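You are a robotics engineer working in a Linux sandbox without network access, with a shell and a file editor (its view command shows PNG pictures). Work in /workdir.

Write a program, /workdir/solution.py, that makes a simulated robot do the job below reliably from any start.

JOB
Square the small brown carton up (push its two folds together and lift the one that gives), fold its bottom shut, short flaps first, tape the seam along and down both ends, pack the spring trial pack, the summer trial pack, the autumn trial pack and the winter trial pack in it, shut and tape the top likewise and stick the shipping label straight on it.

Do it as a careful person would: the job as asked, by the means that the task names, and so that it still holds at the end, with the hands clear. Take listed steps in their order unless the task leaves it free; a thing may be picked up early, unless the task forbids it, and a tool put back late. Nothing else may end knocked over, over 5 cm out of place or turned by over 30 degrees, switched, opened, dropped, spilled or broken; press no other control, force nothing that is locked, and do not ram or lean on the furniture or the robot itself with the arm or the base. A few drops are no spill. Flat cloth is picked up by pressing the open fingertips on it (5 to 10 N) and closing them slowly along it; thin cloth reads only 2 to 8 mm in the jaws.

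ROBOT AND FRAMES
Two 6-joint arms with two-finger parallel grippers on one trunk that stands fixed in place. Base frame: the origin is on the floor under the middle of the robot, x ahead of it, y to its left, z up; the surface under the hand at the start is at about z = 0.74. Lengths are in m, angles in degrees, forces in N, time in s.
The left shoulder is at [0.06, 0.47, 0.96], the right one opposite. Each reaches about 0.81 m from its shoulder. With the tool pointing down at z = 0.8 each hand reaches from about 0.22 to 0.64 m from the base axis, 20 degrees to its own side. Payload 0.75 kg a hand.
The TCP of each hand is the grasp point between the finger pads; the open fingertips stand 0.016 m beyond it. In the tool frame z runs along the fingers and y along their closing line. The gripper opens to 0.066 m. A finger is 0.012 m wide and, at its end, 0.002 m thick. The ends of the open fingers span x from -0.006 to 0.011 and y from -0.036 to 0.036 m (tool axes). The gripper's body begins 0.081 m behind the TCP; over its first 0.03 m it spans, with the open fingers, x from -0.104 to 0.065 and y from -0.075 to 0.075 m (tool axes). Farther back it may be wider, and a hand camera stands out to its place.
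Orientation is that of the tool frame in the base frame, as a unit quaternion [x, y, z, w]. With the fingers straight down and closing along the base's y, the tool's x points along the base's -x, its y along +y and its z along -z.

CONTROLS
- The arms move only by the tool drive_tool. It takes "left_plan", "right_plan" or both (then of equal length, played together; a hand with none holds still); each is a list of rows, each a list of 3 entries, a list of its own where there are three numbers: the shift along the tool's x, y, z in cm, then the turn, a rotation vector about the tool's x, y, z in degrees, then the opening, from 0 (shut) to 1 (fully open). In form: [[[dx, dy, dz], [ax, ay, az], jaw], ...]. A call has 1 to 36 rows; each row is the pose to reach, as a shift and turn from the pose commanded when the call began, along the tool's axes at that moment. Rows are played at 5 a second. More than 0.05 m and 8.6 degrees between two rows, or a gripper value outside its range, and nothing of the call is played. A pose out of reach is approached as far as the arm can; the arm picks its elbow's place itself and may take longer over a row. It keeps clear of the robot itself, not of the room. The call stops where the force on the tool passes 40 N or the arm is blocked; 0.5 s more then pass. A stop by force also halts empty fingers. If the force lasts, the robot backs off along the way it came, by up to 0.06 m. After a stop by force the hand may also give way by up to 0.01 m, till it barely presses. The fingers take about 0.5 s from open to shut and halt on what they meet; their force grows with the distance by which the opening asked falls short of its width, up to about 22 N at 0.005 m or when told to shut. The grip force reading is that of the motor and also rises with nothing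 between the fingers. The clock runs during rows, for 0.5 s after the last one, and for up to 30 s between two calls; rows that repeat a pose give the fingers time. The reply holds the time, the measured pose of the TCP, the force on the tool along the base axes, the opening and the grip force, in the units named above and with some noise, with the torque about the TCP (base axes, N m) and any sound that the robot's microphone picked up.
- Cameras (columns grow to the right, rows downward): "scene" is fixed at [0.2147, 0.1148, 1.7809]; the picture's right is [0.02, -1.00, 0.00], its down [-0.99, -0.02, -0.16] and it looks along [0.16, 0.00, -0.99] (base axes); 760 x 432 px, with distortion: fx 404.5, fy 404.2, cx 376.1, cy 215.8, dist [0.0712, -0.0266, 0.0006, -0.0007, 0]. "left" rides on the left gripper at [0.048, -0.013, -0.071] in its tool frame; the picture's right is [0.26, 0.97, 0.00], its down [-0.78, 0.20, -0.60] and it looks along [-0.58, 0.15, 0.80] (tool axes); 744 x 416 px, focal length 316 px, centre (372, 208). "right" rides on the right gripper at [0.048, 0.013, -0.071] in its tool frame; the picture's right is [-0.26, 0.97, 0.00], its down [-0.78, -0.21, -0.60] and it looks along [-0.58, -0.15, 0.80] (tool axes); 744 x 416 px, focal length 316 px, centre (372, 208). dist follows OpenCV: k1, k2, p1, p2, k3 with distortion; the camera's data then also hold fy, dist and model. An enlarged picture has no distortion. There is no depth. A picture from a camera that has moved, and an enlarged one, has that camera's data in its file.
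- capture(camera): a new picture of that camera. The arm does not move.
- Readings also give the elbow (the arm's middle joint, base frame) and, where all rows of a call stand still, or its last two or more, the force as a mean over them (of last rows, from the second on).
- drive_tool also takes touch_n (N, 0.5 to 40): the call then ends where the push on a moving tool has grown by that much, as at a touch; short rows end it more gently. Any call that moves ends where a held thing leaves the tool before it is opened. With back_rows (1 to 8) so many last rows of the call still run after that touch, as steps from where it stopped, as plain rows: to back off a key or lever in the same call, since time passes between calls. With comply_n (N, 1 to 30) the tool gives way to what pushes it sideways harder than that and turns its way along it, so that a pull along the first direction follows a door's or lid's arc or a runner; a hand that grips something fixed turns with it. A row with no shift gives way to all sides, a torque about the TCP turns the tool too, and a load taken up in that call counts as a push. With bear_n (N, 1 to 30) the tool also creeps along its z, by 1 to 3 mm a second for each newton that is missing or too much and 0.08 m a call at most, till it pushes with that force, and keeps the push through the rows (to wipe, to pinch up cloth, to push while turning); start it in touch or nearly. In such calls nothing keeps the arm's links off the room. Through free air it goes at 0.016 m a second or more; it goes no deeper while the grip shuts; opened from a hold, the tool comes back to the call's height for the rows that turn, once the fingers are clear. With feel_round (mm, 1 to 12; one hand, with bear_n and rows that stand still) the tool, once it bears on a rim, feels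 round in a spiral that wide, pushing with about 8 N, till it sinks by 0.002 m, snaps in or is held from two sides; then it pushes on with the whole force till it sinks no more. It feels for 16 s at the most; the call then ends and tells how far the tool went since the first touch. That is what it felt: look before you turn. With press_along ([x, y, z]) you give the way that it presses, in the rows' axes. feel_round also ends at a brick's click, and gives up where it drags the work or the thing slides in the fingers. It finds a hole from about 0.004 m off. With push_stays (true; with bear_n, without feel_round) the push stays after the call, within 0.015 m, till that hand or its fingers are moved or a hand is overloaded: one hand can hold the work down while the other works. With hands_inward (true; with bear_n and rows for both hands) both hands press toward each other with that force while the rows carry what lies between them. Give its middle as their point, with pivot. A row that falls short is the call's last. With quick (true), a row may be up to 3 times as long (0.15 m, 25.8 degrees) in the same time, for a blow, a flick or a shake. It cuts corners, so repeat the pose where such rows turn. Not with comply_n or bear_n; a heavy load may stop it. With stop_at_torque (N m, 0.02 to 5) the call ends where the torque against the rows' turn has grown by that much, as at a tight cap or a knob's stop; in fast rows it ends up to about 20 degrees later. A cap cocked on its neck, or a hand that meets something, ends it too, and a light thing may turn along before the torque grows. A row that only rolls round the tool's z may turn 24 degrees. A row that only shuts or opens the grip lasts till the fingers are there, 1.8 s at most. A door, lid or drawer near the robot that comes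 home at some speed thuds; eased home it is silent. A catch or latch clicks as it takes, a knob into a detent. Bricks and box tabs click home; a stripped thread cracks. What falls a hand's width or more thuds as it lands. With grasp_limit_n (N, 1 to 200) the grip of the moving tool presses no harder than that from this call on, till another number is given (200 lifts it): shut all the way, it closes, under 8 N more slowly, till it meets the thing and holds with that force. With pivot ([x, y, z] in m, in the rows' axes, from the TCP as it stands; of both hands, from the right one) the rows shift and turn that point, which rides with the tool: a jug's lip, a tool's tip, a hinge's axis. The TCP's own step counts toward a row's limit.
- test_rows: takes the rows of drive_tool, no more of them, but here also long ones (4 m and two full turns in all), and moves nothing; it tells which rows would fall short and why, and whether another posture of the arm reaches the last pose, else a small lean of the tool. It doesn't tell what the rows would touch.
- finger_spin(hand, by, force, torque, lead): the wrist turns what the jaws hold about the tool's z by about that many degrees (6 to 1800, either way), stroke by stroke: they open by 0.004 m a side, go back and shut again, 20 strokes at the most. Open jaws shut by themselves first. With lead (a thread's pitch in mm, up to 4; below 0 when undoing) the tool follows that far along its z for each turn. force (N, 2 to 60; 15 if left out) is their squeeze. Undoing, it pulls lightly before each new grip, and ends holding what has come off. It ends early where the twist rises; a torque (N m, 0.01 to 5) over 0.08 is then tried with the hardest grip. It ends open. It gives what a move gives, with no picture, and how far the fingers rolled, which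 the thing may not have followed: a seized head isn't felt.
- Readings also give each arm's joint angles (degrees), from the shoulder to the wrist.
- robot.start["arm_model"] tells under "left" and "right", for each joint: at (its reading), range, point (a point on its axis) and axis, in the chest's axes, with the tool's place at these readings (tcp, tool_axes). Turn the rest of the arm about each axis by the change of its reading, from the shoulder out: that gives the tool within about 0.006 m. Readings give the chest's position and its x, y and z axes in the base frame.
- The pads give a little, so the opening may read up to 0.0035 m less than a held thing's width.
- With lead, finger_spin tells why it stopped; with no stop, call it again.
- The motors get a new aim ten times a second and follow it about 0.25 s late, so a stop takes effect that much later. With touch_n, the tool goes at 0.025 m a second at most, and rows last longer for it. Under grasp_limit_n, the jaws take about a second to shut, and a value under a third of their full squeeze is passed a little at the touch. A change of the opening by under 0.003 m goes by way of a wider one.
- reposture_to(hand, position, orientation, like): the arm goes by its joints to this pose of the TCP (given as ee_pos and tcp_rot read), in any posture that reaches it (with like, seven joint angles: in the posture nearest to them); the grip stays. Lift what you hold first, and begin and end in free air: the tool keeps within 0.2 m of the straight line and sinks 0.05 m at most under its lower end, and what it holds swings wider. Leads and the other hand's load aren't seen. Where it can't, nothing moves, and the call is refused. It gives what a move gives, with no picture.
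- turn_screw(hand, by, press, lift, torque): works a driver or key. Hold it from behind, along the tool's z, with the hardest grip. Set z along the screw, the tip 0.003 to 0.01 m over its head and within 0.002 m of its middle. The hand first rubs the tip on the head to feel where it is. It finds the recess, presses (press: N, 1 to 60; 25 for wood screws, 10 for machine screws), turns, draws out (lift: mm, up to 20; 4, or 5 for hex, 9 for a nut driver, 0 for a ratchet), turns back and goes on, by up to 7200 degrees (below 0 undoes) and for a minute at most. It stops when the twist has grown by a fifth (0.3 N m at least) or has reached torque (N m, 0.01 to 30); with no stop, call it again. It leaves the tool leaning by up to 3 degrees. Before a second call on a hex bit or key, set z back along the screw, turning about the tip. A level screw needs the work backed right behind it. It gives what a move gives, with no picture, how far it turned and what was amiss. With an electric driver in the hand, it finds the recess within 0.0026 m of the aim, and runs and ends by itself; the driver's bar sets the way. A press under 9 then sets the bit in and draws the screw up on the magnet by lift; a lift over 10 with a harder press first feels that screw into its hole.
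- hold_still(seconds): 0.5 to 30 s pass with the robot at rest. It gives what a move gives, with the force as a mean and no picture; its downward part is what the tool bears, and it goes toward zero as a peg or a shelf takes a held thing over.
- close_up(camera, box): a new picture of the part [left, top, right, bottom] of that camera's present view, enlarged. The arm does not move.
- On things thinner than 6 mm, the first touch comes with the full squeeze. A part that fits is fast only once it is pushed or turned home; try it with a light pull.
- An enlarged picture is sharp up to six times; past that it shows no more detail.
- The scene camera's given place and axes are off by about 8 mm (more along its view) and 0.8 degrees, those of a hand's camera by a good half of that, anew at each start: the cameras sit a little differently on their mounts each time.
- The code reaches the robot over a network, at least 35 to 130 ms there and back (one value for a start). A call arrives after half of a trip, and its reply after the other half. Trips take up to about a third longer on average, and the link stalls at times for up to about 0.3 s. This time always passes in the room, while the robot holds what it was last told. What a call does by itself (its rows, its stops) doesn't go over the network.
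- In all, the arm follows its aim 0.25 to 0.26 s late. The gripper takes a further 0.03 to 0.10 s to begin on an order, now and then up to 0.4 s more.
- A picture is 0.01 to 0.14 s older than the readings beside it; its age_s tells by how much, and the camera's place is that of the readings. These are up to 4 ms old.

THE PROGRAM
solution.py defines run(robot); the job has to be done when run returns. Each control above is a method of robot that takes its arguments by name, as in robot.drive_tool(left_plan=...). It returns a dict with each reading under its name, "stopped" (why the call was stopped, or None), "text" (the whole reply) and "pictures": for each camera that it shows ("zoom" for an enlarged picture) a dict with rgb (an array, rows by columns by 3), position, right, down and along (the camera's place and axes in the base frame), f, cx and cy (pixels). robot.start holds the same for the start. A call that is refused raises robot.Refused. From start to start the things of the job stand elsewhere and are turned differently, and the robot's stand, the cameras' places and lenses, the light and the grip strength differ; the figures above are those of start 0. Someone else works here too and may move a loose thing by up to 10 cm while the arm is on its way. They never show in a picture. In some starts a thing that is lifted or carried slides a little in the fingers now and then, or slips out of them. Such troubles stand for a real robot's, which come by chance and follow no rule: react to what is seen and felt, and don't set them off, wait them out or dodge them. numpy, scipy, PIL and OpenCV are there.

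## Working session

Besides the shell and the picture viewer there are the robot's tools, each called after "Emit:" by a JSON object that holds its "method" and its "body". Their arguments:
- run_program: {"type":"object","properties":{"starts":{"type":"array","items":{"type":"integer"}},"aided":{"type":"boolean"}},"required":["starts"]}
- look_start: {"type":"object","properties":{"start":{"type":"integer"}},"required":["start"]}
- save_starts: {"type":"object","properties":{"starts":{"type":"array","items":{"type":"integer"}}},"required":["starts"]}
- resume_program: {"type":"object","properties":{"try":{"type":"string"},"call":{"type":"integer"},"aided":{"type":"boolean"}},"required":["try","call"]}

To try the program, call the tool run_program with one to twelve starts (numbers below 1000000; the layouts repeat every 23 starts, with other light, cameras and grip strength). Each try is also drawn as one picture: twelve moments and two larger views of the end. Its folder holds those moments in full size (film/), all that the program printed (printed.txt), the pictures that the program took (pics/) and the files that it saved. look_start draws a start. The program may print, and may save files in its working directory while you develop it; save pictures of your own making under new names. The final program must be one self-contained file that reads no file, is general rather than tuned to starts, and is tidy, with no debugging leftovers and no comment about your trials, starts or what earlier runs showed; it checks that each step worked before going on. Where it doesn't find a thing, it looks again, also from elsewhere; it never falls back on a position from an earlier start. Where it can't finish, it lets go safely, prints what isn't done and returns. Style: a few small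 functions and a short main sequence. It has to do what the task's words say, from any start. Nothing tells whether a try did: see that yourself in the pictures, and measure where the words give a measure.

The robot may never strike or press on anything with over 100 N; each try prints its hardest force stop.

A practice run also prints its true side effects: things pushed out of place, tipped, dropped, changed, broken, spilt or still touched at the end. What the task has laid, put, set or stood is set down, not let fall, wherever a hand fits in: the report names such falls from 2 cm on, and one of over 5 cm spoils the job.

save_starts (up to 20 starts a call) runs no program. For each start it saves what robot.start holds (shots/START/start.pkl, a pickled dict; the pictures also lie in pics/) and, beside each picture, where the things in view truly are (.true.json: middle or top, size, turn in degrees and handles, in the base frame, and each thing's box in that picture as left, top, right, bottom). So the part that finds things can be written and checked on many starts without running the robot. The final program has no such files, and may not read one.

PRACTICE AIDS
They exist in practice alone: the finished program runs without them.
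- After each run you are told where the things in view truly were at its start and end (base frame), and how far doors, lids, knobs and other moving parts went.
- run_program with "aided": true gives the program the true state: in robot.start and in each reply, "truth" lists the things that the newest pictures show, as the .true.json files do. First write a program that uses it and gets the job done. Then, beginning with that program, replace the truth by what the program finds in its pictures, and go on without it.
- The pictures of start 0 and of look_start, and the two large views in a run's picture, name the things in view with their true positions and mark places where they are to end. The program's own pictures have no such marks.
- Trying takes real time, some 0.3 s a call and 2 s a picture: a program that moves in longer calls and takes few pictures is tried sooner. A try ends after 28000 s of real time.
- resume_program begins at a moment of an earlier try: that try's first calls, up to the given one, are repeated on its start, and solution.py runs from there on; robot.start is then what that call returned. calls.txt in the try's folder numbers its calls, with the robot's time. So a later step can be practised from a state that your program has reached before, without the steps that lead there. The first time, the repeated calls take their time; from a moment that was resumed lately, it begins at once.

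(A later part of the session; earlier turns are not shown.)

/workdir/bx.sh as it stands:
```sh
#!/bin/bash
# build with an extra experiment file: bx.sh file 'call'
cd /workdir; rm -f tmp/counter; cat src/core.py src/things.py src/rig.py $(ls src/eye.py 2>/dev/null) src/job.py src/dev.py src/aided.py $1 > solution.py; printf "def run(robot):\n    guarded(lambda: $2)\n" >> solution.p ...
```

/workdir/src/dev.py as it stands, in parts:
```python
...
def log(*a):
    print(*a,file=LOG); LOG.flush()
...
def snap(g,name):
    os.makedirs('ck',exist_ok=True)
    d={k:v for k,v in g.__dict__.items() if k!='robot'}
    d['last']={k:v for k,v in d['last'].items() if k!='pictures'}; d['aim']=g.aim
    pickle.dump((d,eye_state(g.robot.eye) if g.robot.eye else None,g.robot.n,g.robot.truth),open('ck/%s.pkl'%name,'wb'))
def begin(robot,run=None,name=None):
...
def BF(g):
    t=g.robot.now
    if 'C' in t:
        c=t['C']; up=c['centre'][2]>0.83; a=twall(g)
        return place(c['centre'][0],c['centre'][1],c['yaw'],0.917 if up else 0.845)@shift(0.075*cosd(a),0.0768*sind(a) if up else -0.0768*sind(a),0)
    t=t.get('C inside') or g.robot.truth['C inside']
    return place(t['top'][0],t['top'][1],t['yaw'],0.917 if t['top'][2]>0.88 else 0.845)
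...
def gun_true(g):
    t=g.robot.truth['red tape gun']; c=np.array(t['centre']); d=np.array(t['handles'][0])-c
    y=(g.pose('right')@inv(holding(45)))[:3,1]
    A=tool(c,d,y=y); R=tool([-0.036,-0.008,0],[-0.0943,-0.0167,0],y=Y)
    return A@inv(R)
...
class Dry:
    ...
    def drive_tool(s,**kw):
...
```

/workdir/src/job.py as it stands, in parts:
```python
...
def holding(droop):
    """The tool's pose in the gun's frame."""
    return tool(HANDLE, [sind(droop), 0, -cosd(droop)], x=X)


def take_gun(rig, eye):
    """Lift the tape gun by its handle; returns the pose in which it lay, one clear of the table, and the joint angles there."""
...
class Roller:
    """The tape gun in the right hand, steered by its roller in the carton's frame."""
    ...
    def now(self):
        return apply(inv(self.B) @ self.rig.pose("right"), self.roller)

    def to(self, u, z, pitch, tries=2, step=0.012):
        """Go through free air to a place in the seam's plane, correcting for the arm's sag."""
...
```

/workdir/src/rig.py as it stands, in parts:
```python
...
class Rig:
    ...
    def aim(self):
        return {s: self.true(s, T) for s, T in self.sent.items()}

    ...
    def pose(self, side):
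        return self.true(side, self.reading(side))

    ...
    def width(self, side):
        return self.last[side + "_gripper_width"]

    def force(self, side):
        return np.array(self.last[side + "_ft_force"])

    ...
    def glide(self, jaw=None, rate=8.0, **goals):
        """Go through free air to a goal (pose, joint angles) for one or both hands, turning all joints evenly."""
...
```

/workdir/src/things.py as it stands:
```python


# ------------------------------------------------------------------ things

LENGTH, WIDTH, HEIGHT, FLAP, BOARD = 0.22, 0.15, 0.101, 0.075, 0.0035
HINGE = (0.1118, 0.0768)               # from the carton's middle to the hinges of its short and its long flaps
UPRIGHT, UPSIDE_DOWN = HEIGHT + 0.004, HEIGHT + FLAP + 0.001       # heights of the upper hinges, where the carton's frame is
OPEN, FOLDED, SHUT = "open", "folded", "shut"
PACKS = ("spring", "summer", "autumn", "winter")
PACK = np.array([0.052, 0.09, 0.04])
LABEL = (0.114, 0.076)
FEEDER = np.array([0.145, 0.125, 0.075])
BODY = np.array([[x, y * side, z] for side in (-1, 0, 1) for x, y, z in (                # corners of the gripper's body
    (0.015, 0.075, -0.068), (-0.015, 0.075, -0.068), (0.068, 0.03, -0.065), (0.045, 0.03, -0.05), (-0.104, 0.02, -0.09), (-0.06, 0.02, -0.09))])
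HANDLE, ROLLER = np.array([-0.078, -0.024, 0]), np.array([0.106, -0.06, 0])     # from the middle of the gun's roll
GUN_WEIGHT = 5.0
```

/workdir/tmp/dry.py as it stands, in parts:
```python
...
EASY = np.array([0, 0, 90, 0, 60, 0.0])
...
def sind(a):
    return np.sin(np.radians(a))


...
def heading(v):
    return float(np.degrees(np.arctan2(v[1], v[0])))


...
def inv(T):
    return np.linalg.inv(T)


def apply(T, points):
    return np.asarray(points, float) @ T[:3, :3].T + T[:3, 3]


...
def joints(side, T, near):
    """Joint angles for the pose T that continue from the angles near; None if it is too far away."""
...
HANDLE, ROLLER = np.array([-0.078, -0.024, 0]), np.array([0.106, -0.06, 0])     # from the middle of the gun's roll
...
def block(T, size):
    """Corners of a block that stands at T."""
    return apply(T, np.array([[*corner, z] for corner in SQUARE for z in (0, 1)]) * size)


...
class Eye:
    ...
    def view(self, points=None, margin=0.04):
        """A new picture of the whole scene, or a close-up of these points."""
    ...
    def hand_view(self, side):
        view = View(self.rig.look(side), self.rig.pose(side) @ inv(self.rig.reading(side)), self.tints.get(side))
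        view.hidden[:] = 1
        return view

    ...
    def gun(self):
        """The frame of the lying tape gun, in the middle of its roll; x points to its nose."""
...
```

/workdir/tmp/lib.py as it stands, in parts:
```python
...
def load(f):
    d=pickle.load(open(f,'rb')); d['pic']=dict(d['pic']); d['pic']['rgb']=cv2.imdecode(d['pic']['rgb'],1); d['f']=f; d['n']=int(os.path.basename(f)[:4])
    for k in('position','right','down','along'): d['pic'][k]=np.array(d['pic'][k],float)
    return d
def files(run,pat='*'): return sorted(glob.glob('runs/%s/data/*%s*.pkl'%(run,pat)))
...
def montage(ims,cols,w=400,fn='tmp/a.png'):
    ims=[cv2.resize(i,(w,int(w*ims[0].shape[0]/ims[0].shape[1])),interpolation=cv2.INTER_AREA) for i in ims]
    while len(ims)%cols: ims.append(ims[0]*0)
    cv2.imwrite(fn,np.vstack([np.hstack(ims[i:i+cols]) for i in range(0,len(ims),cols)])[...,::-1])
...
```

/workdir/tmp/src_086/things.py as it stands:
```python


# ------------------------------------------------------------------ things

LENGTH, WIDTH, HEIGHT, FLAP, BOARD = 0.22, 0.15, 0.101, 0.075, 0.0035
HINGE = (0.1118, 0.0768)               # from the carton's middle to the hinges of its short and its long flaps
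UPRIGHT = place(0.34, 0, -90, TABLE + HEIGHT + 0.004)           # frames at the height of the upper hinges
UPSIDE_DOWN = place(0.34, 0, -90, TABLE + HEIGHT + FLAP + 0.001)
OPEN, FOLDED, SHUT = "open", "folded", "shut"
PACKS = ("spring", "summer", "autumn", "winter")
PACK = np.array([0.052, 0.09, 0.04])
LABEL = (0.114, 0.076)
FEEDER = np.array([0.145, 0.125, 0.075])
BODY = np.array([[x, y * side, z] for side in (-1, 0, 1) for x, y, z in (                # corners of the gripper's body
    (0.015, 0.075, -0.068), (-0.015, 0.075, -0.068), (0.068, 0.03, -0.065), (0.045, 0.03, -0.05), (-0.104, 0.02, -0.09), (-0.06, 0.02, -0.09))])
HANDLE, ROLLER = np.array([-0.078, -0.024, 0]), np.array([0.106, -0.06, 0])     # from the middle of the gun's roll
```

Emit:
{"method": "run_program", "body": {"starts": [10,1,11,4], "aided": true}}

```text
start 10: the program ran to its end; ended at 268 s after 172 calls; force stops 0; side effects: none; picture: runs/090_start10/film.png
truly, at the start (base frame, m): spring trial pack middle [0.246, 0.255, 0.76], turned -58.0 degrees; small brown carton inside top [0.272, -0.116, 0.818], turned -56.0 degrees; summer trial pack middle [0.389, 0.41, 0.76], turned -66.0 degrees; autumn trial pack middle [0.405, 0.235, 0.76], turned -62.0 degrees; winter trial pack middle [0.312, 0.11, 0.76], turned -147.0 degrees; shipping label middle [0.526, 0.193, 0.815], turned -108.0 degrees; small brown carton left wall middle [0.289, -0.062, 0.748], turned to 2.0 degrees (shut 90.0, open 0.0); small brown carton left top flap middle [0.36, -0.015, 0.748], turned to 0.0 degrees (shut 90.0, open 0.0); small brown carton front top flap middle [0.383, -0.042, 0.742], turned to 0.0 degrees (shut 90.0, open 0.0); small brown carton left bottom flap middle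 [0.218, -0.109, 0.748], turned to 0.0 degrees (shut 90.0, open 0.0); small brown carton front bottom flap middle [0.235, -0.14, 0.742], turned to 0.0 degrees (shut 90.0, open 0.0); small brown carton back wall middle [0.392, -0.216, 0.751], turned to 178.0 degrees (shut 90.0, open 0.0); small brown carton back top flap middle [0.466, -0.167, 0.751], turned to 0.0 degrees (shut 90.0, open 0.0); label feeder middle [0.551, 0.185, 0.777], turned -108.0 degrees; small brown carton back bottom flap middle [0.318, -0.265, 0.751], turned to 0.0 degrees (shut 90.0, open 0.0); small brown carton right wall middle [0.411, -0.245, 0.744], turned to 2.0 degrees (shut 90.0, open 0.0)
truly, at the end (base frame, m): spring trial pack middle [0.246, 0.255, 0.76], turned -58.0 degrees; small brown carton inside top [0.272, -0.116, 0.818], turned -56.0 degrees; summer trial pack middle [0.389, 0.41, 0.76], turned -66.0 degrees; autumn trial pack middle [0.405, 0.235, 0.76], turned -62.0 degrees; winter trial pack middle [0.312, 0.11, 0.76], turned -147.0 degrees; shipping label middle [0.526, 0.193, 0.815], turned -108.0 degrees
truly, parts that move: small brown carton left wall turns from 90 (shut) to 0 (open) degrees: 2 at the start, 2 to 2 on the way, 2 at the end; small brown carton left top flap turns from 90 (shut) to 0 (open) degrees: 0 at the start, 0 to 0 on the way, 0 at the end; small brown carton front top flap turns from 90 (shut) to 0 (open) degrees: 0 at the start, 0 to 0 on the way, 0 at the end; small brown carton left bottom flap turns from 90 (shut) to 0 (open) degrees: 0 at the start, 0 to 0 on the way, 0 at the end; small brown carton front bottom flap turns from 90 (shut) to 0 (open) degrees: 0 at the start, 0 to 0 on the way, 0 at the end; small brown carton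 back wall turns from 90 (shut) to 0 (open) degrees: 178 at the start, 178 to 178 on the way, 178 at the end; small brown carton back top flap turns from 90 (shut) to 0 (open) degrees: 0 at the start, 0 to 0 on the way, 0 at the end; small brown carton back bottom flap turns from 90 (shut) to 0 (open) degrees: 0 at the start, 0 to 0 on the way, 0 at the end

start 1: the program ran to its end; ended at 242 s after 167 calls; force stops 0; side effects: none; picture: runs/090_start1/film.png
truly, at the start (base frame, m): small brown carton middle [0.471, -0.083, 0.742], turned -66.0 degrees; spring trial pack middle [0.389, 0.313, 0.76], turned -138.0 degrees; small brown carton inside top [0.43, -0.101, 0.818], turned -66.0 degrees; summer trial pack middle [0.411, 0.158, 0.76], turned 133.0 degrees; autumn trial pack middle [0.486, 0.291, 0.76], turned -173.0 degrees; winter trial pack middle [0.525, 0.174, 0.76], turned -89.0 degrees; shipping label middle [0.652, 0.165, 0.815], turned -118.0 degrees; small brown carton left bottom flap middle [0.379, -0.085, 0.748], turned to 0.0 degrees (shut 90.0, open 0.0); small brown carton front bottom flap middle [0.389, -0.119, 0.742], turned to 0.0 degrees (shut 90.0, open 0.0); small brown carton left wall middle [0.456, -0.051, 0.748], turned to 2.0 degrees (shut 90.0, open 0.0); small brown carton left top flap middle [0.534, -0.017, 0.748], turned to 0.0 degrees (shut 90.0, open 0.0); small brown carton back bottom flap middle [0.449, -0.256, 0.751], turned to 0.0 degrees (shut 90.0, open 0.0); small brown carton front top flap middle [0.552, -0.047, 0.742], turned to 0.0 degrees (shut 90.0, open 0.0); small brown carton back wall middle [0.531, -0.22, 0.751], turned to 178.0 degrees (shut 90.0, open 0.0); label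 feeder middle [0.675, 0.153, 0.777], turned -118.0 degrees; small brown carton back top flap middle [0.612, -0.184, 0.751], turned to 0.0 degrees (shut 90.0, open 0.0)
truly, at the end (base frame, m): small brown carton middle [0.471, -0.083, 0.742], turned -66.0 degrees; spring trial pack middle [0.389, 0.313, 0.76], turned -138.0 degrees; small brown carton inside top [0.43, -0.101, 0.818], turned -66.0 degrees; summer trial pack middle [0.411, 0.158, 0.76], turned 133.0 degrees; autumn trial pack middle [0.486, 0.291, 0.76], turned -173.0 degrees; winter trial pack middle [0.525, 0.174, 0.76], turned -89.0 degrees; shipping label middle [0.652, 0.165, 0.815], turned -118.0 degrees; small brown carton back bottom flap middle [0.449, -0.256, 0.751], turned to 0.0 degrees (shut 90.0, open 0.0); small brown carton right bottom flap middle [0.467, -0.287, 0.744], turned to -0.0 degrees (shut 90.0, open 0.0); small brown carton back wall middle [0.531, -0.22, 0.751], turned to 178.0 degrees (shut 90.0, open 0.0); small brown carton front bottom flap middle [0.389, -0.119, 0.742], turned to 0.0 degrees (shut 90.0, open 0.0); red tape gun middle [0.6, -0.489, 0.769], turned 26.0 degrees
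truly, parts that move: small brown carton left bottom flap turns from 90 (shut) to 0 (open) degrees: 0 at the start, 0 to 0 on the way, 0 at the end; small brown carton front bottom flap turns from 90 (shut) to 0 (open) degrees: 0 at the start, 0 to 0 on the way, 0 at the end; small brown carton left wall turns from 90 (shut) to 0 (open) degrees: 2 at the start, 2 to 2 on the way, 2 at the end; small brown carton left top flap turns from 90 (shut) to 0 (open) degrees: 0 at the start, 0 to 0 on the way, 0 at the end; small brown carton back bottom flap turns from 90 (shut) to 0 (open) degrees: 0 at the start, 0 to 0 on the way, 0 at the end; small brown carton front top flap turns from 90 (shut) to 0 (open) degrees: 0 at the start, 0 to 0 on the way, 0 at the end; small brown carton back wall turns from 90 (shut) to 0 (open) degrees: 178 at the start, 178 to 178 on the way, 178 at the end; small brown carton back top flap turns from 90 (shut) to 0 (open) degrees: 0 at the start, 0 to 0 on the way, 0 at the end

start 11: the program ran to its end; ended at 256 s after 173 calls; force stops 0; side effects: none; picture: runs/090_start11/film.png
truly, at the start (base frame, m): small brown carton middle [0.387, -0.12, 0.742], turned -88.0 degrees; spring trial pack middle [0.31, 0.357, 0.76], turned -109.0 degrees; small brown carton inside top [0.343, -0.122, 0.818], turned -88.0 degrees; summer trial pack middle [0.29, 0.193, 0.76], turned 73.0 degrees; autumn trial pack middle [0.442, 0.344, 0.76], turned 149.0 degrees; winter trial pack middle [0.438, 0.142, 0.76], turned 128.0 degrees; shipping label middle [0.575, 0.172, 0.815], turned -97.0 degrees; small brown carton left wall middle [0.386, -0.085, 0.748], turned to 2.0 degrees (shut 90.0, open 0.0); small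 brown carton left bottom flap middle [0.301, -0.088, 0.748], turned to 0.0 degrees (shut 90.0, open 0.0); small brown carton front bottom flap middle [0.298, -0.123, 0.742], turned to 0.0 degrees (shut 90.0, open 0.0); small brown carton left top flap middle [0.471, -0.083, 0.748], turned to 0.0 degrees (shut 90.0, open 0.0); small brown carton front top flap middle [0.476, -0.118, 0.742], turned to 0.0 degrees (shut 90.0, open 0.0); small brown carton back wall middle [0.392, -0.27, 0.751], turned to 178.0 degrees (shut 90.0, open 0.0); small brown carton back bottom flap middle [0.303, -0.273, 0.751], turned to 0.0 degrees (shut 90.0, open 0.0); small brown carton back top flap middle [0.48, -0.267, 0.751], turned to 0.0 degrees (shut 90.0, open 0.0); label feeder middle [0.601, 0.168, 0.777], turned -97.0 degrees
truly, at the end (base frame, m): spring trial pack middle [0.31, 0.357, 0.76], turned -109.0 degrees; small brown carton inside top [0.343, -0.122, 0.818], turned -88.0 degrees; summer trial pack middle [0.29, 0.193, 0.76], turned 73.0 degrees; autumn trial pack middle [0.442, 0.344, 0.76], turned 149.0 degrees; winter trial pack middle [0.438, 0.142, 0.76], turned 128.0 degrees; shipping label middle [0.575, 0.172, 0.815], turned -97.0 degrees; red tape gun middle [0.422, -0.488, 0.769], turned 21.0 degrees; small brown carton back bottom flap middle [0.303, -0.273, 0.751], turned to 0.0 degrees (shut 90.0, open 0.0); small brown carton back wall middle [0.392, -0.27, 0.751], turned to 178.0 degrees (shut 90.0, open 0.0); small brown carton back top flap middle [0.48, -0.267, 0.751], turned to 0.0 degrees (shut 90.0, open 0.0)
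truly, parts that move: small brown carton left wall turns from 90 (shut) to 0 (open) degrees: 2 at the start, 2 to 2 on the way, 2 at the end; small brown carton left bottom flap turns from 90 (shut) to 0 (open) degrees: 0 at the start, 0 to 0 on the way, 0 at the end; small brown carton front bottom flap turns from 90 (shut) to 0 (open) degrees: 0 at the start, 0 to 0 on the way, 0 at the end; small brown carton left top flap turns from 90 (shut) to 0 (open) degrees: 0 at the start, 0 to 0 on the way, 0 at the end; small brown carton front top flap turns from 90 (shut) to 0 (open) degrees: 0 at the start, 0 to 0 on the way, 0 at the end; small brown carton back wall turns from 90 (shut) to 0 (open) degrees: 178 at the start, 178 to 178 on the way, 178 at the end; small brown carton back bottom flap turns from 90 (shut) to 0 (open) degrees: 0 at the start, 0 to 0 on the way, 0 at the end; small brown carton back top flap turns from 90 (shut) to 0 (open) degrees: 0 at the start, 0 to 0 on the way, 0 at the end

start 4: the program ran to its end; ended at 261 s after 151 calls; force stops 0; side effects: none; picture: runs/090_start4/film.png
truly, at the start (base frame, m): small brown carton middle [0.45, -0.101, 0.742], turned -91.0 degrees; spring trial pack middle [0.393, 0.392, 0.76], turned 35.0 degrees; small brown carton inside top [0.406, -0.1, 0.818], turned -91.0 degrees; summer trial pack middle [0.362, 0.263, 0.76], turned -177.0 degrees; autumn trial pack middle [0.472, 0.203, 0.76], turned 2.0 degrees; winter trial pack middle [0.36, 0.132, 0.76], turned -140.0 degrees; shipping label middle [0.604, 0.239, 0.815], turned -70.0 degrees; small brown carton left bottom flap middle [0.366, -0.064, 0.748], turned to 0.0 degrees (shut 90.0, open 0.0); small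 brown carton front bottom flap middle [0.361, -0.099, 0.742], turned to 0.0 degrees (shut 90.0, open 0.0); small brown carton left wall middle [0.451, -0.066, 0.748], turned to 2.0 degrees (shut 90.0, open 0.0); small brown carton left top flap middle [0.536, -0.067, 0.748], turned to 0.0 degrees (shut 90.0, open 0.0); small brown carton front top flap middle [0.539, -0.102, 0.742], turned to 0.0 degrees (shut 90.0, open 0.0); small brown carton back bottom flap middle [0.359, -0.249, 0.751], turned to 0.0 degrees (shut 90.0, open 0.0); small brown carton back wall middle [0.448, -0.251, 0.751], turned to 178.0 degrees (shut 90.0, open 0.0); small brown carton right bottom flap middle [0.362, -0.284, 0.744], turned to -0.0 degrees (shut 90.0, open 0.0); small brown carton right wall middle [0.447, -0.286, 0.744], turned to 2.0 degrees (shut 90.0, open 0.0)
truly, at the end (base frame, m): small brown carton middle [0.45, -0.101, 0.742], turned -91.0 degrees; spring trial pack middle [0.393, 0.392, 0.76], turned 35.0 degrees; small brown carton inside top [0.406, -0.1, 0.818], turned -91.0 degrees; summer trial pack middle [0.362, 0.263, 0.76], turned -177.0 degrees; autumn trial pack middle [0.472, 0.203, 0.76], turned 2.0 degrees; winter trial pack middle [0.36, 0.132, 0.76], turned -140.0 degrees; shipping label middle [0.604, 0.239, 0.815], turned -70.0 degrees; red tape gun middle [0.403, -0.486, 0.769], turned -55.0 degrees
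truly, parts that move: small brown carton left bottom flap turns from 90 (shut) to 0 (open) degrees: 0 at the start, 0 to 0 on the way, 0 at the end; small brown carton front bottom flap turns from 90 (shut) to 0 (open) degrees: 0 at the start, 0 to 0 on the way, 0 at the end; small brown carton left wall turns from 90 (shut) to 0 (open) degrees: 2 at the start, 2 to 2 on the way, 2 at the end; small brown carton left top flap turns from 90 (shut) to 0 (open) degrees: 0 at the start, 0 to 0 on the way, 0 at the end; small brown carton front top flap turns from 90 (shut) to 0 (open) degrees: 0 at the start, 0 to 0 on the way, 0 at the end; small brown carton back bottom flap turns from 90 (shut) to 0 (open) degrees: 0 at the start, 0 to 0 on the way, 0 at the end; small brown carton back wall turns from 90 (shut) to 0 (open) degrees: 178 at the start, 178 to 178 on the way, 178 at the end; small brown carton right bottom flap turns from 90 (shut) to 0 (open) degrees: -0 at the start, -0 to -0 on the way, -0 at the end
```

```bash
cd /workdir; for s in 10 1 11 4; do echo "--- $s"; cut -c1-130 runs/090_start$s/log.txt | grep -v -e '^  cal' -e edge -e tube -e trim -e bias -e up15 -e up45 -e up60 ; done
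```

```text
--- 10
cal 47
A
  gun #51 0.456 -0.402 24 err (-3 -1 0.6) m0.93 2.1s
    grasp #58 handle [-31.  -1. -32.] droop 41.4 side -9.3 w 0.0217 z 0.769
    lift #61 handle [-30.  -1. -33.] droop 43.8 side -9.9 w 0.0217 z 0.808
    4s #64 handle [-30.  -1. -32.] droop 43.2 side -10.2 w 0.0217 z 0.809
    high #67 handle [-30.  -1. -33.] droop 43.8 side -10.1 w 0.0217 z 0.856
    low #70 handle [-31.  -1. -33.] droop 43.9 side -10.0 w 0.0217 z 0.805
B
  gun #78 0.453 -0.396 24 err (-3 0 1.1) m0.93 2.0s
    grasp #85 handle [-33.  -2. -31.] droop 41.5 side -8.9 w 0.0216 z 0.769
    up30 #91 handle [-35.  -2. -30.] droop 40.3 side -9.5 w 0.0217 z 0.838
    up75 #100 handle [-38.  -3. -27.] droop 40.2 side -9.8 w 0.0217 z 0.910
    hang #103 handle [-38.  -4. -27.] droop 39.9 side -8.8 w 0.0217 z 0.949
    down #106 handle [-32.  -0. -31.] droop 42.0 side -9.9 w 0.0217 z 0.783
A
  gun #114 0.456 -0.392 25 err (-3 -0 0.7) m0.93 2.4s
    grasp #121 handle [-32.  -2. -31.] droop 41.9 side -8.2 w 0.0219 z 0.769
    lift #124 handle [-30.  -1. -32.] droop 44.0 side -9.8 w 0.0217 z 0.807
    4s #127 handle [-30.  -1. -32.] droop 44.0 side -9.8 w 0.0217 z 0.807
    high #130 handle [-30.  -1. -32.] droop 43.7 side -9.6 w 0.0217 z 0.853
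    low #133 handle [-30.  -1. -32.] droop 44.5 side -9.7 w 0.0217 z 0.804
B
  gun #141 0.454 -0.388 25 err (-5 -1 0.9) m0.93 1.9s
    grasp #147 handle [-33.  -1. -27.] droop 41.4 side -9.3 w 0.0216 z 0.769
    up30 #153 handle [-36.  -1. -26.] droop 38.9 side -9.7 w 0.0216 z 0.837
    up75 #162 handle [-38.  -3. -23.] droop 39.5 side -9.4 w 0.0216 z 0.908
    hang #165 handle [-38.  -3. -23.] droop 39.7 side -9.6 w 0.0216 z 0.949
    down #168 handle [-33.  -1. -26.] droop 40.9 side -9.8 w 0.0216 z 0.781
--- 1
cal 47
A
  gun #49 0.623 -0.474 24 err (-5 -7 0.8) m0.95 1.2s
    grasp #58 handle [-29.  -1. -29.] droop 41.5 side -10.7 w 0.0220 z 0.769
    lift #61 handle [-23.   0. -32.] droop 47.7 side -10.7 w 0.0220 z 0.793
    4s #64 handle [-21.  -0. -32.] droop 49.0 side -10.9 w 0.0220 z 0.793
    high #67 handle [-20.  -0. -33.] droop 50.8 side -10.9 w 0.0220 z 0.837
    low #70 handle [-20.  -1. -32.] droop 50.6 side -10.5 w 0.0220 z 0.798
B
  gun #76 0.625 -0.474 24 err (-5 -8 0.4) m0.94 1.1s
    grasp #83 handle [-33.  -0. -30.] droop 42.3 side -11.3 w 0.0218 z 0.769
    up30 #89 handle [-31.  -0. -29.] droop 38.5 side -10.7 w 0.0218 z 0.835
    up75 #98 handle [-30.  -1. -34.] droop 38.2 side -10.7 w 0.0218 z 0.908
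    hang #101 handle [-26.  -1. -36.] droop 42.0 side -10.5 w 0.0218 z 0.952
    down #104 handle [-31.  -0. -28.] droop 41.4 side -10.0 w 0.0218 z 0.778
A
  gun #110 0.625 -0.473 26 err (-4 -7 0.7) m0.93 1.3s
    grasp #117 handle [-33.   0. -29.] droop 42.1 side -11.5 w 0.0220 z 0.769
    lift #120 handle [-32.   0. -30.] droop 42.9 side -10.9 w 0.0219 z 0.792
    4s #123 handle [-30.   0. -31.] droop 44.8 side -10.8 w 0.0219 z 0.792
    high #126 handle [-29.  -0. -31.] droop 45.4 side -10.6 w 0.0219 z 0.837
    low #129 handle [-29.   0. -31.] droop 46.1 side -10.3 w 0.0219 z 0.798
B
  gun #135 0.625 -0.473 26 err (-4 -7 0.2) m0.95 1.7s
    grasp #142 handle [-34.   1. -29.] droop 42.2 side -11.2 w 0.0217 z 0.769
    up30 #148 handle [-32.  -1. -28.] droop 38.3 side -10.6 w 0.0217 z 0.835
    up75 #157 handle [-31.  -1. -33.] droop 38.4 side -10.7 w 0.0217 z 0.908
    hang #160 handle [-31.  -0. -34.] droop 38.5 side -10.7 w 0.0217 z 0.954
    down #163 handle [-36.   0. -26.] droop 38.0 side -10.5 w 0.0217 z 0.777
--- 11
cal 47
A
  gun #51 0.440 -0.489 17 err (-10 -2 0.8) m0.96 1.7s
    grasp #58 handle [-27.  -4. -27.] droop 41.8 side -8.9 w 0.0220 z 0.769
    lift #61 handle [-18.  -1. -32.] droop 52.5 side -10.9 w 0.0217 z 0.804
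    4s #64 handle [-18.  -1. -33.] droop 53.0 side -10.8 w 0.0217 z 0.804
    high #67 handle [-17.  -0. -32.] droop 52.6 side -11.2 w 0.0217 z 0.851
    low #70 handle [-17.  -1. -32.] droop 52.6 side -10.6 w 0.0217 z 0.799
B
  gun #78 0.438 -0.485 18 err (-10 -3 0.7) m0.97 1.8s
    grasp #85 handle [-27.  -5. -27.] droop 41.8 side -8.2 w 0.0218 z 0.769
    up30 #91 handle [-23.  -1. -29.] droop 40.6 side -9.8 w 0.0218 z 0.839
    up75 #100 handle [-23.  -1. -37.] droop 41.2 side -10.3 w 0.0218 z 0.909
    hang #103 handle [-23.  -2. -37.] droop 41.4 side -9.5 w 0.0218 z 0.950
    down #106 handle [-25.  -2. -28.] droop 44.2 side -10.6 w 0.0218 z 0.784
A
  gun #114 0.438 -0.479 20 err (-10 -3 0.5) m0.98 2.4s
    grasp #121 handle [-25.  -4. -25.] droop 41.7 side -8.4 w 0.0222 z 0.769
    lift #124 handle [-39.  -1. -17.] droop 48.1 side -10.7 w 0.0216 z 0.787
    4s #127 handle [-39.  -0. -17.] droop 47.6 side -11.0 w 0.0216 z 0.788
    high #130 handle [-31.  -0. -25.] droop 58.6 side -11.0 w 0.0215 z 0.827
    low #133 handle [-38.  -2. -17.] droop 48.3 side -10.3 w 0.0216 z 0.784
B
  gun #141 0.443 -0.476 21 err (-9 -4 0.5) m0.97 2.1s
    grasp #148 handle [-27.  -3. -28.] droop 41.8 side -8.9 w 0.0216 z 0.769
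    up30 #154 handle [-21.  -1. -32.] droop 41.4 side -10.1 w 0.0215 z 0.841
    up75 #163 handle [-17.  -1. -41.] droop 47.2 side -10.3 w 0.0215 z 0.908
    hang #166 handle [-17.  -1. -41.] droop 47.0 side -10.0 w 0.0215 z 0.949
    down #169 handle [-24.  -1. -29.] droop 44.3 side -10.4 w 0.0215 z 0.785
--- 4
cal 47
A
  gun #51 0.525 -0.441 -11 err (-4 -4 1.8) m0.96 1.7s
    grasp #58 handle [-40.   3. -35.] droop 42.3 side -10.1 w 0.0217 z 0.769
    lift #61 handle [-41.   3. -35.] droop 42.7 side -10.3 w 0.0217 z 0.802
    4s #64 handle [-41.   3. -34.] droop 41.9 side -10.3 w 0.0217 z 0.803
    high #67 handle [-41.   3. -35.] droop 42.5 side -9.9 w 0.0217 z 0.847
    low #70 handle [-41.   3. -33.] droop 42.1 side -10.3 w 0.0217 z 0.801
B
  gun #78 0.517 -0.470 -26 err (-3 -4 1.9) m0.95 1.9s
    grasp #85 handle [-39.   4. -33.] droop 41.9 side -11.9 w 0.0220 z 0.769
    up30 #91 handle [-42.   2. -30.] droop 39.4 side -10.0 w 0.0217 z 0.836
  LIMIT right -2.3 [ 0.3977 -0.4587  0.896 ] [  3.   3. 120. 177. -54.  35.]
  LIMIT right -6.7 [ 0.3906 -0.4589  0.9134] [  1.   3. 115. 182. -64.  30.]
  #92 drive_tool:  | right hand out of reach, approached as far as the arm can: row 3 (row 3: joint 4 at its end (1 is at the shou
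FAILED a pose is out of reach
  LIMIT right -0.6 [ 0.3997 -0.4531  1.03  ] [  5.  -5. 102. 176. -80.  36.]
A
  gun #103 0.471 -0.481 -30 err (-3 -6 0.7) m0.95 1.8s
    grasp #110 handle [-41.   3. -38.] droop 42.1 side -9.3 w 0.0218 z 0.769
    lift #113 handle [-41.   3. -37.] droop 42.8 side -9.5 w 0.0219 z 0.807
    4s #116 handle [-41.   3. -38.] droop 43.4 side -9.1 w 0.0219 z 0.807
    high #119 handle [-41.   2. -37.] droop 42.9 side -9.1 w 0.0219 z 0.854
    low #122 handle [-41.   3. -38.] droop 43.1 side -9.3 w 0.0219 z 0.805
B
  gun #130 0.450 -0.508 -46 err (-3 -6 1.0) m0.95 2.3s
    grasp #137 handle [-41.   6. -36.] droop 42.1 side -12.1 w 0.0221 z 0.769
    up30 #143 handle [-43.   3. -35.] droop 42.0 side -9.9 w 0.0215 z 0.839
  LIMIT right -0.9 [ 0.3693 -0.4688  0.896 ] [  2.  -2. 125. 176. -54.  59.]
  LIMIT right -7.7 [ 0.3676 -0.4688  0.9134] [ -1.  -1. 121. 183. -62.  51.]
  #144 drive_tool:  | right hand out of reach, approached as far as the arm can: row 3 (row 3: joint 4 at its end (1 is at the sho
FAILED a pose is out of reach
  LIMIT right -0.9 [ 0.3724 -0.464   1.03  ] [  4. -10. 107. 176. -81.  58.]
```

```bash
cd /workdir && cat > tmp/v1.py <<'E'
exec(open('/workdir/tmp/lib.py').read())
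ims=[]
for s,ns in ((10,(57,69)),(1,(57,69)),(11,(57,69)),(4,(57,69))):
    for f in files('090_start%d'%s,'right'):
        n=int(os.path.basename(f)[:4])
        if n in ns: ims.append(load(f)['pic']['rgb'])
montage(ims,2,744)
E
python3 tmp/v1.py
```

```text
(no output)
```

View /workdir/tmp/a.png

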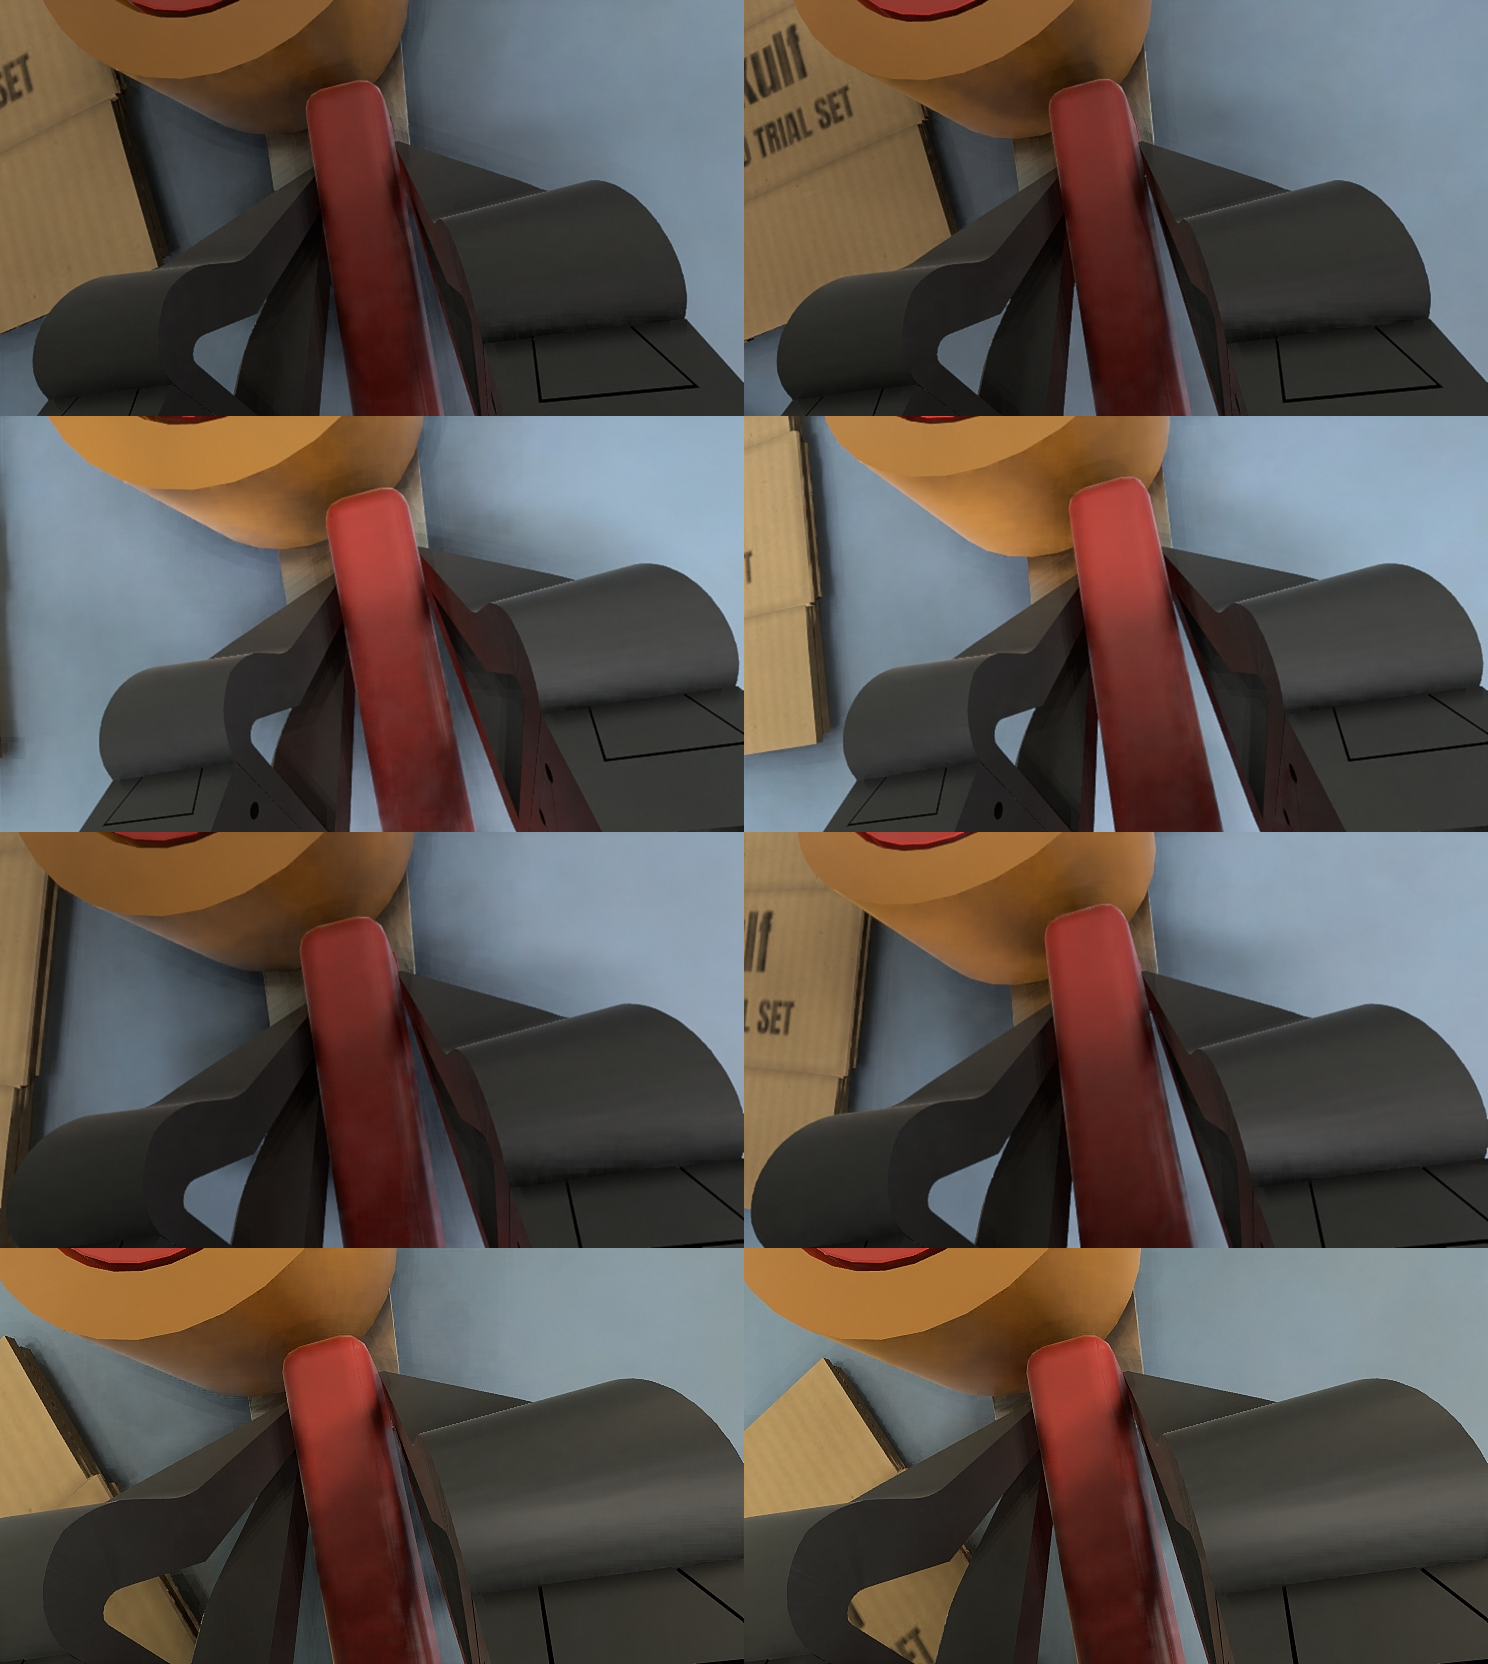

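```bash
cd /workdir && ls runs/089_start1/film/ && sed -n 170,200p runs/089_start1/log.txt | cut -c1-150
```

```text
00_0s.png
01_41s.png
02_94s.png
03_140s.png
04_175s.png
05_218s.png
06_293s.png
07_396s.png
08_517s.png
09_618s.png
10_693s.png
11_790s.png
  #474 drive_tool:  | heard: snap
      #476 read [109 -15 -71] lead [-34  16  27] miss 4 true [125  -1 -96] phi 12 
      #478 read [105 -12 -73] lead [-39  17  29] miss 3 true [126   1 -98] phi 10 
      #480 read [106 -12 -66] lead [-44  20  37] miss 7 true [125   2 -91] phi 9 
      #482 read [103  -9 -53] lead [-56  20  39] miss 5 true [127   6 -78] phi 7 
      #484 read [ 96  -7 -39] lead [-58  20  40] miss 5 true [126   7 -66] phi 5 
      #486 read [ 87  -5 -24] lead [-59  18  40] miss 6 true [128   8 -53] phi 2 
    rips missing 1
  #490 drive_tool:  | heard: snap
PRINT tape seam: the tape does not take
GAVE UP taping the bottom the tape does not take
```

View /workdir/runs/089_start1/film.png

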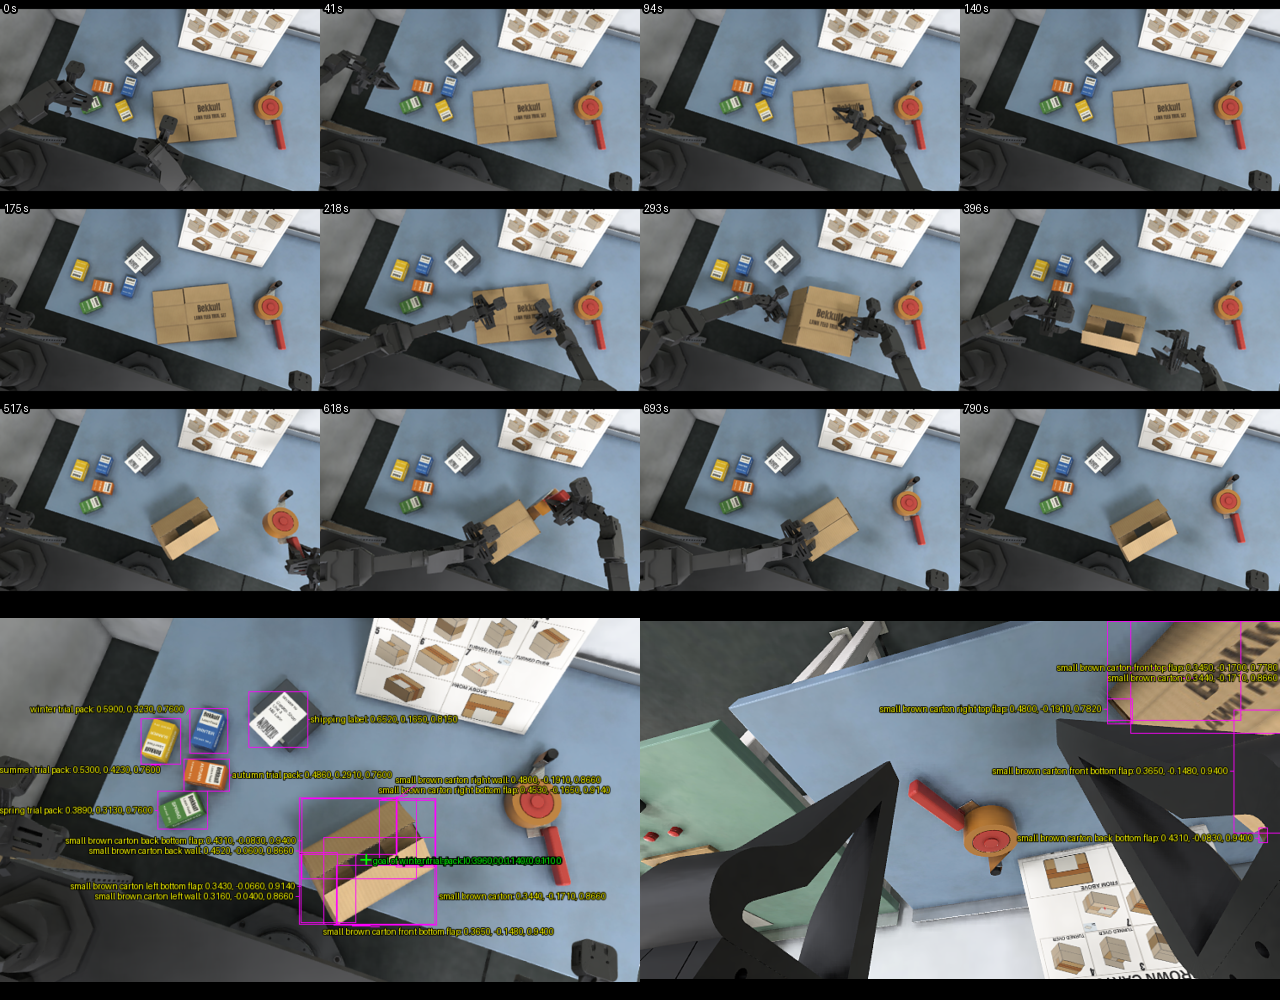

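```bash
cd /workdir && ls tmp | tr '\n' ' '; echo; grep -l "bear_n\|press_along" -r tmp/*.py tmp/src_086 src runs/*/solution.py 2>/dev/null | head -30; ls runs/089_start1; grep -h "bear_n" -r runs/*/calls.txt | head -3
```

```text
a.png aided_086.py bad_0.png bad_10.png bad_100.png bad_104.png bad_105.png bad_106.png bad_110.png bad_112.png bad_117.png bad_121.png bad_124.png bad_128.png bad_129.png bad_13.png bad_130.png bad_132.png bad_133.png bad_136.png bad_138.png bad_17.png bad_18.png bad_20.png bad_21.png bad_22.png bad_23.png bad_24.png bad_36.png bad_4.png bad_46.png bad_5.png bad_6.png c1.py c2.py c3.py c4.py calobs.pkl cams.py ck.py col.py col2.py dev_086.py dm.py dry.py dryjob.py drypack.py e1.py e10.py e11.py e12.py e13.py e14.py e2.py e3.py e4.py e5.py e6.py e7.py e8.py e9.py ed.py err.py eye_tail_old.py f0.png f1.png flaps.py flaps_old.py flip.py guns.py hist.py job_081.py job_083.py job_old.py k.py k2.py lay.py lib.py m0.png m12.png m18.png m6.png mont.py o0 o1 obs2.pkl opn.py pack.py r.py r1.py src_086 stiff.py t.py t1.py t2.py tape.py top.py util.py v1.py v2.py v3.py which.py x1.py x2.py 
runs/046_start11/solution.py
calls.txt
ck
data
film
film.png
log.txt
pics
printed.txt
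solution.py
```

```bash
cd /workdir && grep -n "bear_n" runs/046_start11/solution.py | cut -c1-250; cut -c1-200 runs/046_start11/log.txt | head -40; grep -l "rip" runs/0[0-8]*/log.txt | tr '\n' ' '
```

```text
677:        both(g,f,*[(M,0,0.008)]*8,(M,0,0.008,0.05),step=0.02,hands_inward=True,bear_n=20); see('inward'); log(g.last['text'])
resumed at 188 clock 316.3 316.3
pinched t 324.3 [0.372, -0.13, 0.913] 90 [np.float64(0.8529), np.float64(0.8417)] [-11.4  13.6   1.5] [15.8 -5.  -1.7]
lifted t 325.6 [0.373, -0.128, 0.914] 93 [np.float64(0.8864), np.float64(0.8865)] [-6.9  6.  -3.5] [ 8.  -5.4 -3.1]
held t 328.2 [0.373, -0.128, 0.915] 93 [np.float64(0.8877), np.float64(0.8877)] [-7.7  6.6 -3. ] [10.  -6.1 -2.6]
released t 331.1 [0.368, -0.127, 0.911] 90 [np.float64(0.8644), np.float64(0.8566)] [-0.5 -2.   2. ] [-0.1 -0.2  1.7]
pinched t 333.0 [0.371, -0.138, 0.912] 90 [np.float64(0.8493), np.float64(0.8428)] [-15.8  18.2   1.5] [19.1 -9.8 -1.7]
lifted t 334.3 [0.378, -0.126, 0.928] 105 [np.float64(0.88), np.float64(0.8869)] [-10.4   9.5  -3.7] [13.1 -8.7 -2.4]
held t 336.9 [0.379, -0.126, 0.928] 106 [np.float64(0.8814), np.float64(0.8885)] [-11.6   9.8  -3. ] [13.9 -9.  -2.7]
released t 340.0 [0.367, -0.128, 0.911] 90 [np.float64(0.8648), np.float64(0.856)] [ 0.6 -1.7  2.5] [ 0.6 -0.3  1. ]
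inward t 344.1 [0.373, -0.13, 0.931] 102 [np.float64(0.8706), np.float64(0.8898)] [-13.7  11.8  -4.9] [ 14.1 -10.9  -1.6]
clock: 344.1
left_ee_pos: [0.2666, -0.0741, 0.8837]
left_tcp_rot: [0.366, 0.88, -0.092, 0.288]
left_ft_force: [-13.7, 11.8, -4.9]
left_moment: [0.07, 0.1, -0.39]
left_gripper_width: 0.0659
left_finger_force: 0.1
left_joint angles: [75.8, 33.3, 0.0, 82.5, -32.1, 38.9, 51.4]
left_elbow: [0.1137, 0.2642, 1.1764]
right_ee_pos: [0.4631, -0.2228, 0.9027]
right_tcp_rot: [0.884, -0.35, -0.29, -0.115]
right_ft_force: [14.1, -10.9, -1.6]
right_moment: [-0.11, -0.19, 0.59]
right_gripper_width: 0.0657
right_finger_force: 0.0
right_joint angles: [18.8, 38.2, 0.0, 70.3, 31.4, 90.4, -123.2]
right_elbow: [0.2798, -0.393, 1.1567]
left joints allow a turn about the tool's z of: [220.0, -120.0]
right joints allow a turn about the tool's z of: [290.0, -50.0]
chest position: [-0.0, 0.0, 0.96]
chest axes: [[1.0, 0.0, 0.0], [0.0, 1.0, 0.0], [0.0, 0.0, 1.0]]
held t 346.8 [0.374, -0.13, 0.932] 103 [np.float64(0.8723), np.float64(0.8909)] [-15.2  12.   -5.5] [ 15.6 -12.1  -1.3]
runs/018_start8/log.txt runs/028_start11/log.txt runs/030_start11/log.txt runs/033_start11/log.txt runs/035_start11/log.txt runs/038_start11/log.txt runs/039_start11/log.txt runs/040_start11/log.txt runs/041_start11/log.txt runs/043_start11/log.txt runs/046_start11/log.txt runs/048_start11/log.txt runs/064_start11/log.txt runs/065_start11/log.txt runs/066_start11/log.txt runs/067_start11/log.txt runs/070_start3/log.txt runs/080_start20/log.txt runs/086_start1/log.txt runs/086_start16/log.txt runs/086_start21/log.txt runs/089_start1/log.txt 
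```

```bash
cd /workdir && cat > tmp/x3.py <<'E'
def truegun(g,eye,B):
    eye.view(block(B,[0.3,0.2,0]),0.1); return inv(BF(g))@gun_true(g)
def say(g,eye,gun,tag):
    G=truegun(g,eye,gun.B); t=g.last['text']
    log(tag,'#%d t%.0f'%(g.robot.n,g.last['clock']),'read',(1000*gun.now()).round().astype(int),'true',(1000*apply(G,ROLLER)).round().astype(int),'phi %.0f'%heading([-G[2,0],-G[0,0]]),'F',(gun.B[:3,:3].T@g.force('right')).round(),'w%.4f'%g.width('right'),'RIP '*len(re.findall(r"\brip\b",t)),'snap'*('snap' in t))
def bear_rows(g,gun,ps,pitch,normal,n,**k):
    A=g.sent['right']; T0=g.aim['right']; p0=apply(inv(gun.B)@T0,gun.roller)
    rows=[]
    for p in ps:
        d=T0[:3,:3].T@gun.B[:3,:3]@np.array(p,float); rows.append([(100*d).tolist(),[0,0,0],0.0])
    g.last=g.robot.drive_tool(right_plan=rows,bear_n=n,press_along=(T0[:3,:3].T@gun.B[:3,:3]@-normal).tolist(),**k)
def x3(robot):
    g,eye=begin(robot,'089_start1','235'); B=eye.standing
    home=take_gun(g,eye); gun=Roller(g,B); eye.hand_view('left')
    T=gun.pose([0.17,0,0.05],10); g.glide(right=(T,joints('right',T,EASY)),rate=6); say(g,eye,gun,'p10'); eye.hand_view('left')
    for u,z,p in ((0.16,0.06,45),(0.14,0.03,30),(0.11,0.035,10)):
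        gun.to(u,z,p,1); say(g,eye,gun,'p%d'%p); eye.hand_view('left')
    held=inv(g.pose('right'))@B@truegun(g,eye,B); gun.roller=apply(held,ROLLER); log('roller',gun.roller-apply(inv(holding(45)),ROLLER)); snap(g,'gun'); log('CK',g.robot.n)
    gun.to(0.16,0.0,35,0); gun.to(0.135,-0.035,35,2); say(g,eye,gun,'near')
    for n in (3,5,7):
        bear_rows(g,gun,[[0,0,0]]*12+[[0,0,0.003*sind(a)] for a in range(0,721,45)],35,X,n,push_stays=True); log(' / '.join(l for l in g.last['text'].split('\n') if not l.startswith(('left_','right_','chest','left j','right j','clock'))))
        say(g,eye,gun,'bear%d'%n)
    bear_rows(g,gun,[[0,0,z] for z in np.linspace(0,0.03,12)],35,X,7); log(' / '.join(l for l in g.last['text'].split('\n') if not l.startswith(('left_','right_','chest','left j','right j','clock')))); say(g,eye,gun,'up')
    g.last=g.robot.hold_still(seconds=2); say(g,eye,gun,'still')
    g.last=g.robot.drive_tool(right_plan=[[[0,0,0],[0,0,0],0.0]]*3); say(g,eye,gun,'zero')
E
./bx.sh tmp/x3.py 'x3(robot)'
```

```text
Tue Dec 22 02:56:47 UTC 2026
```

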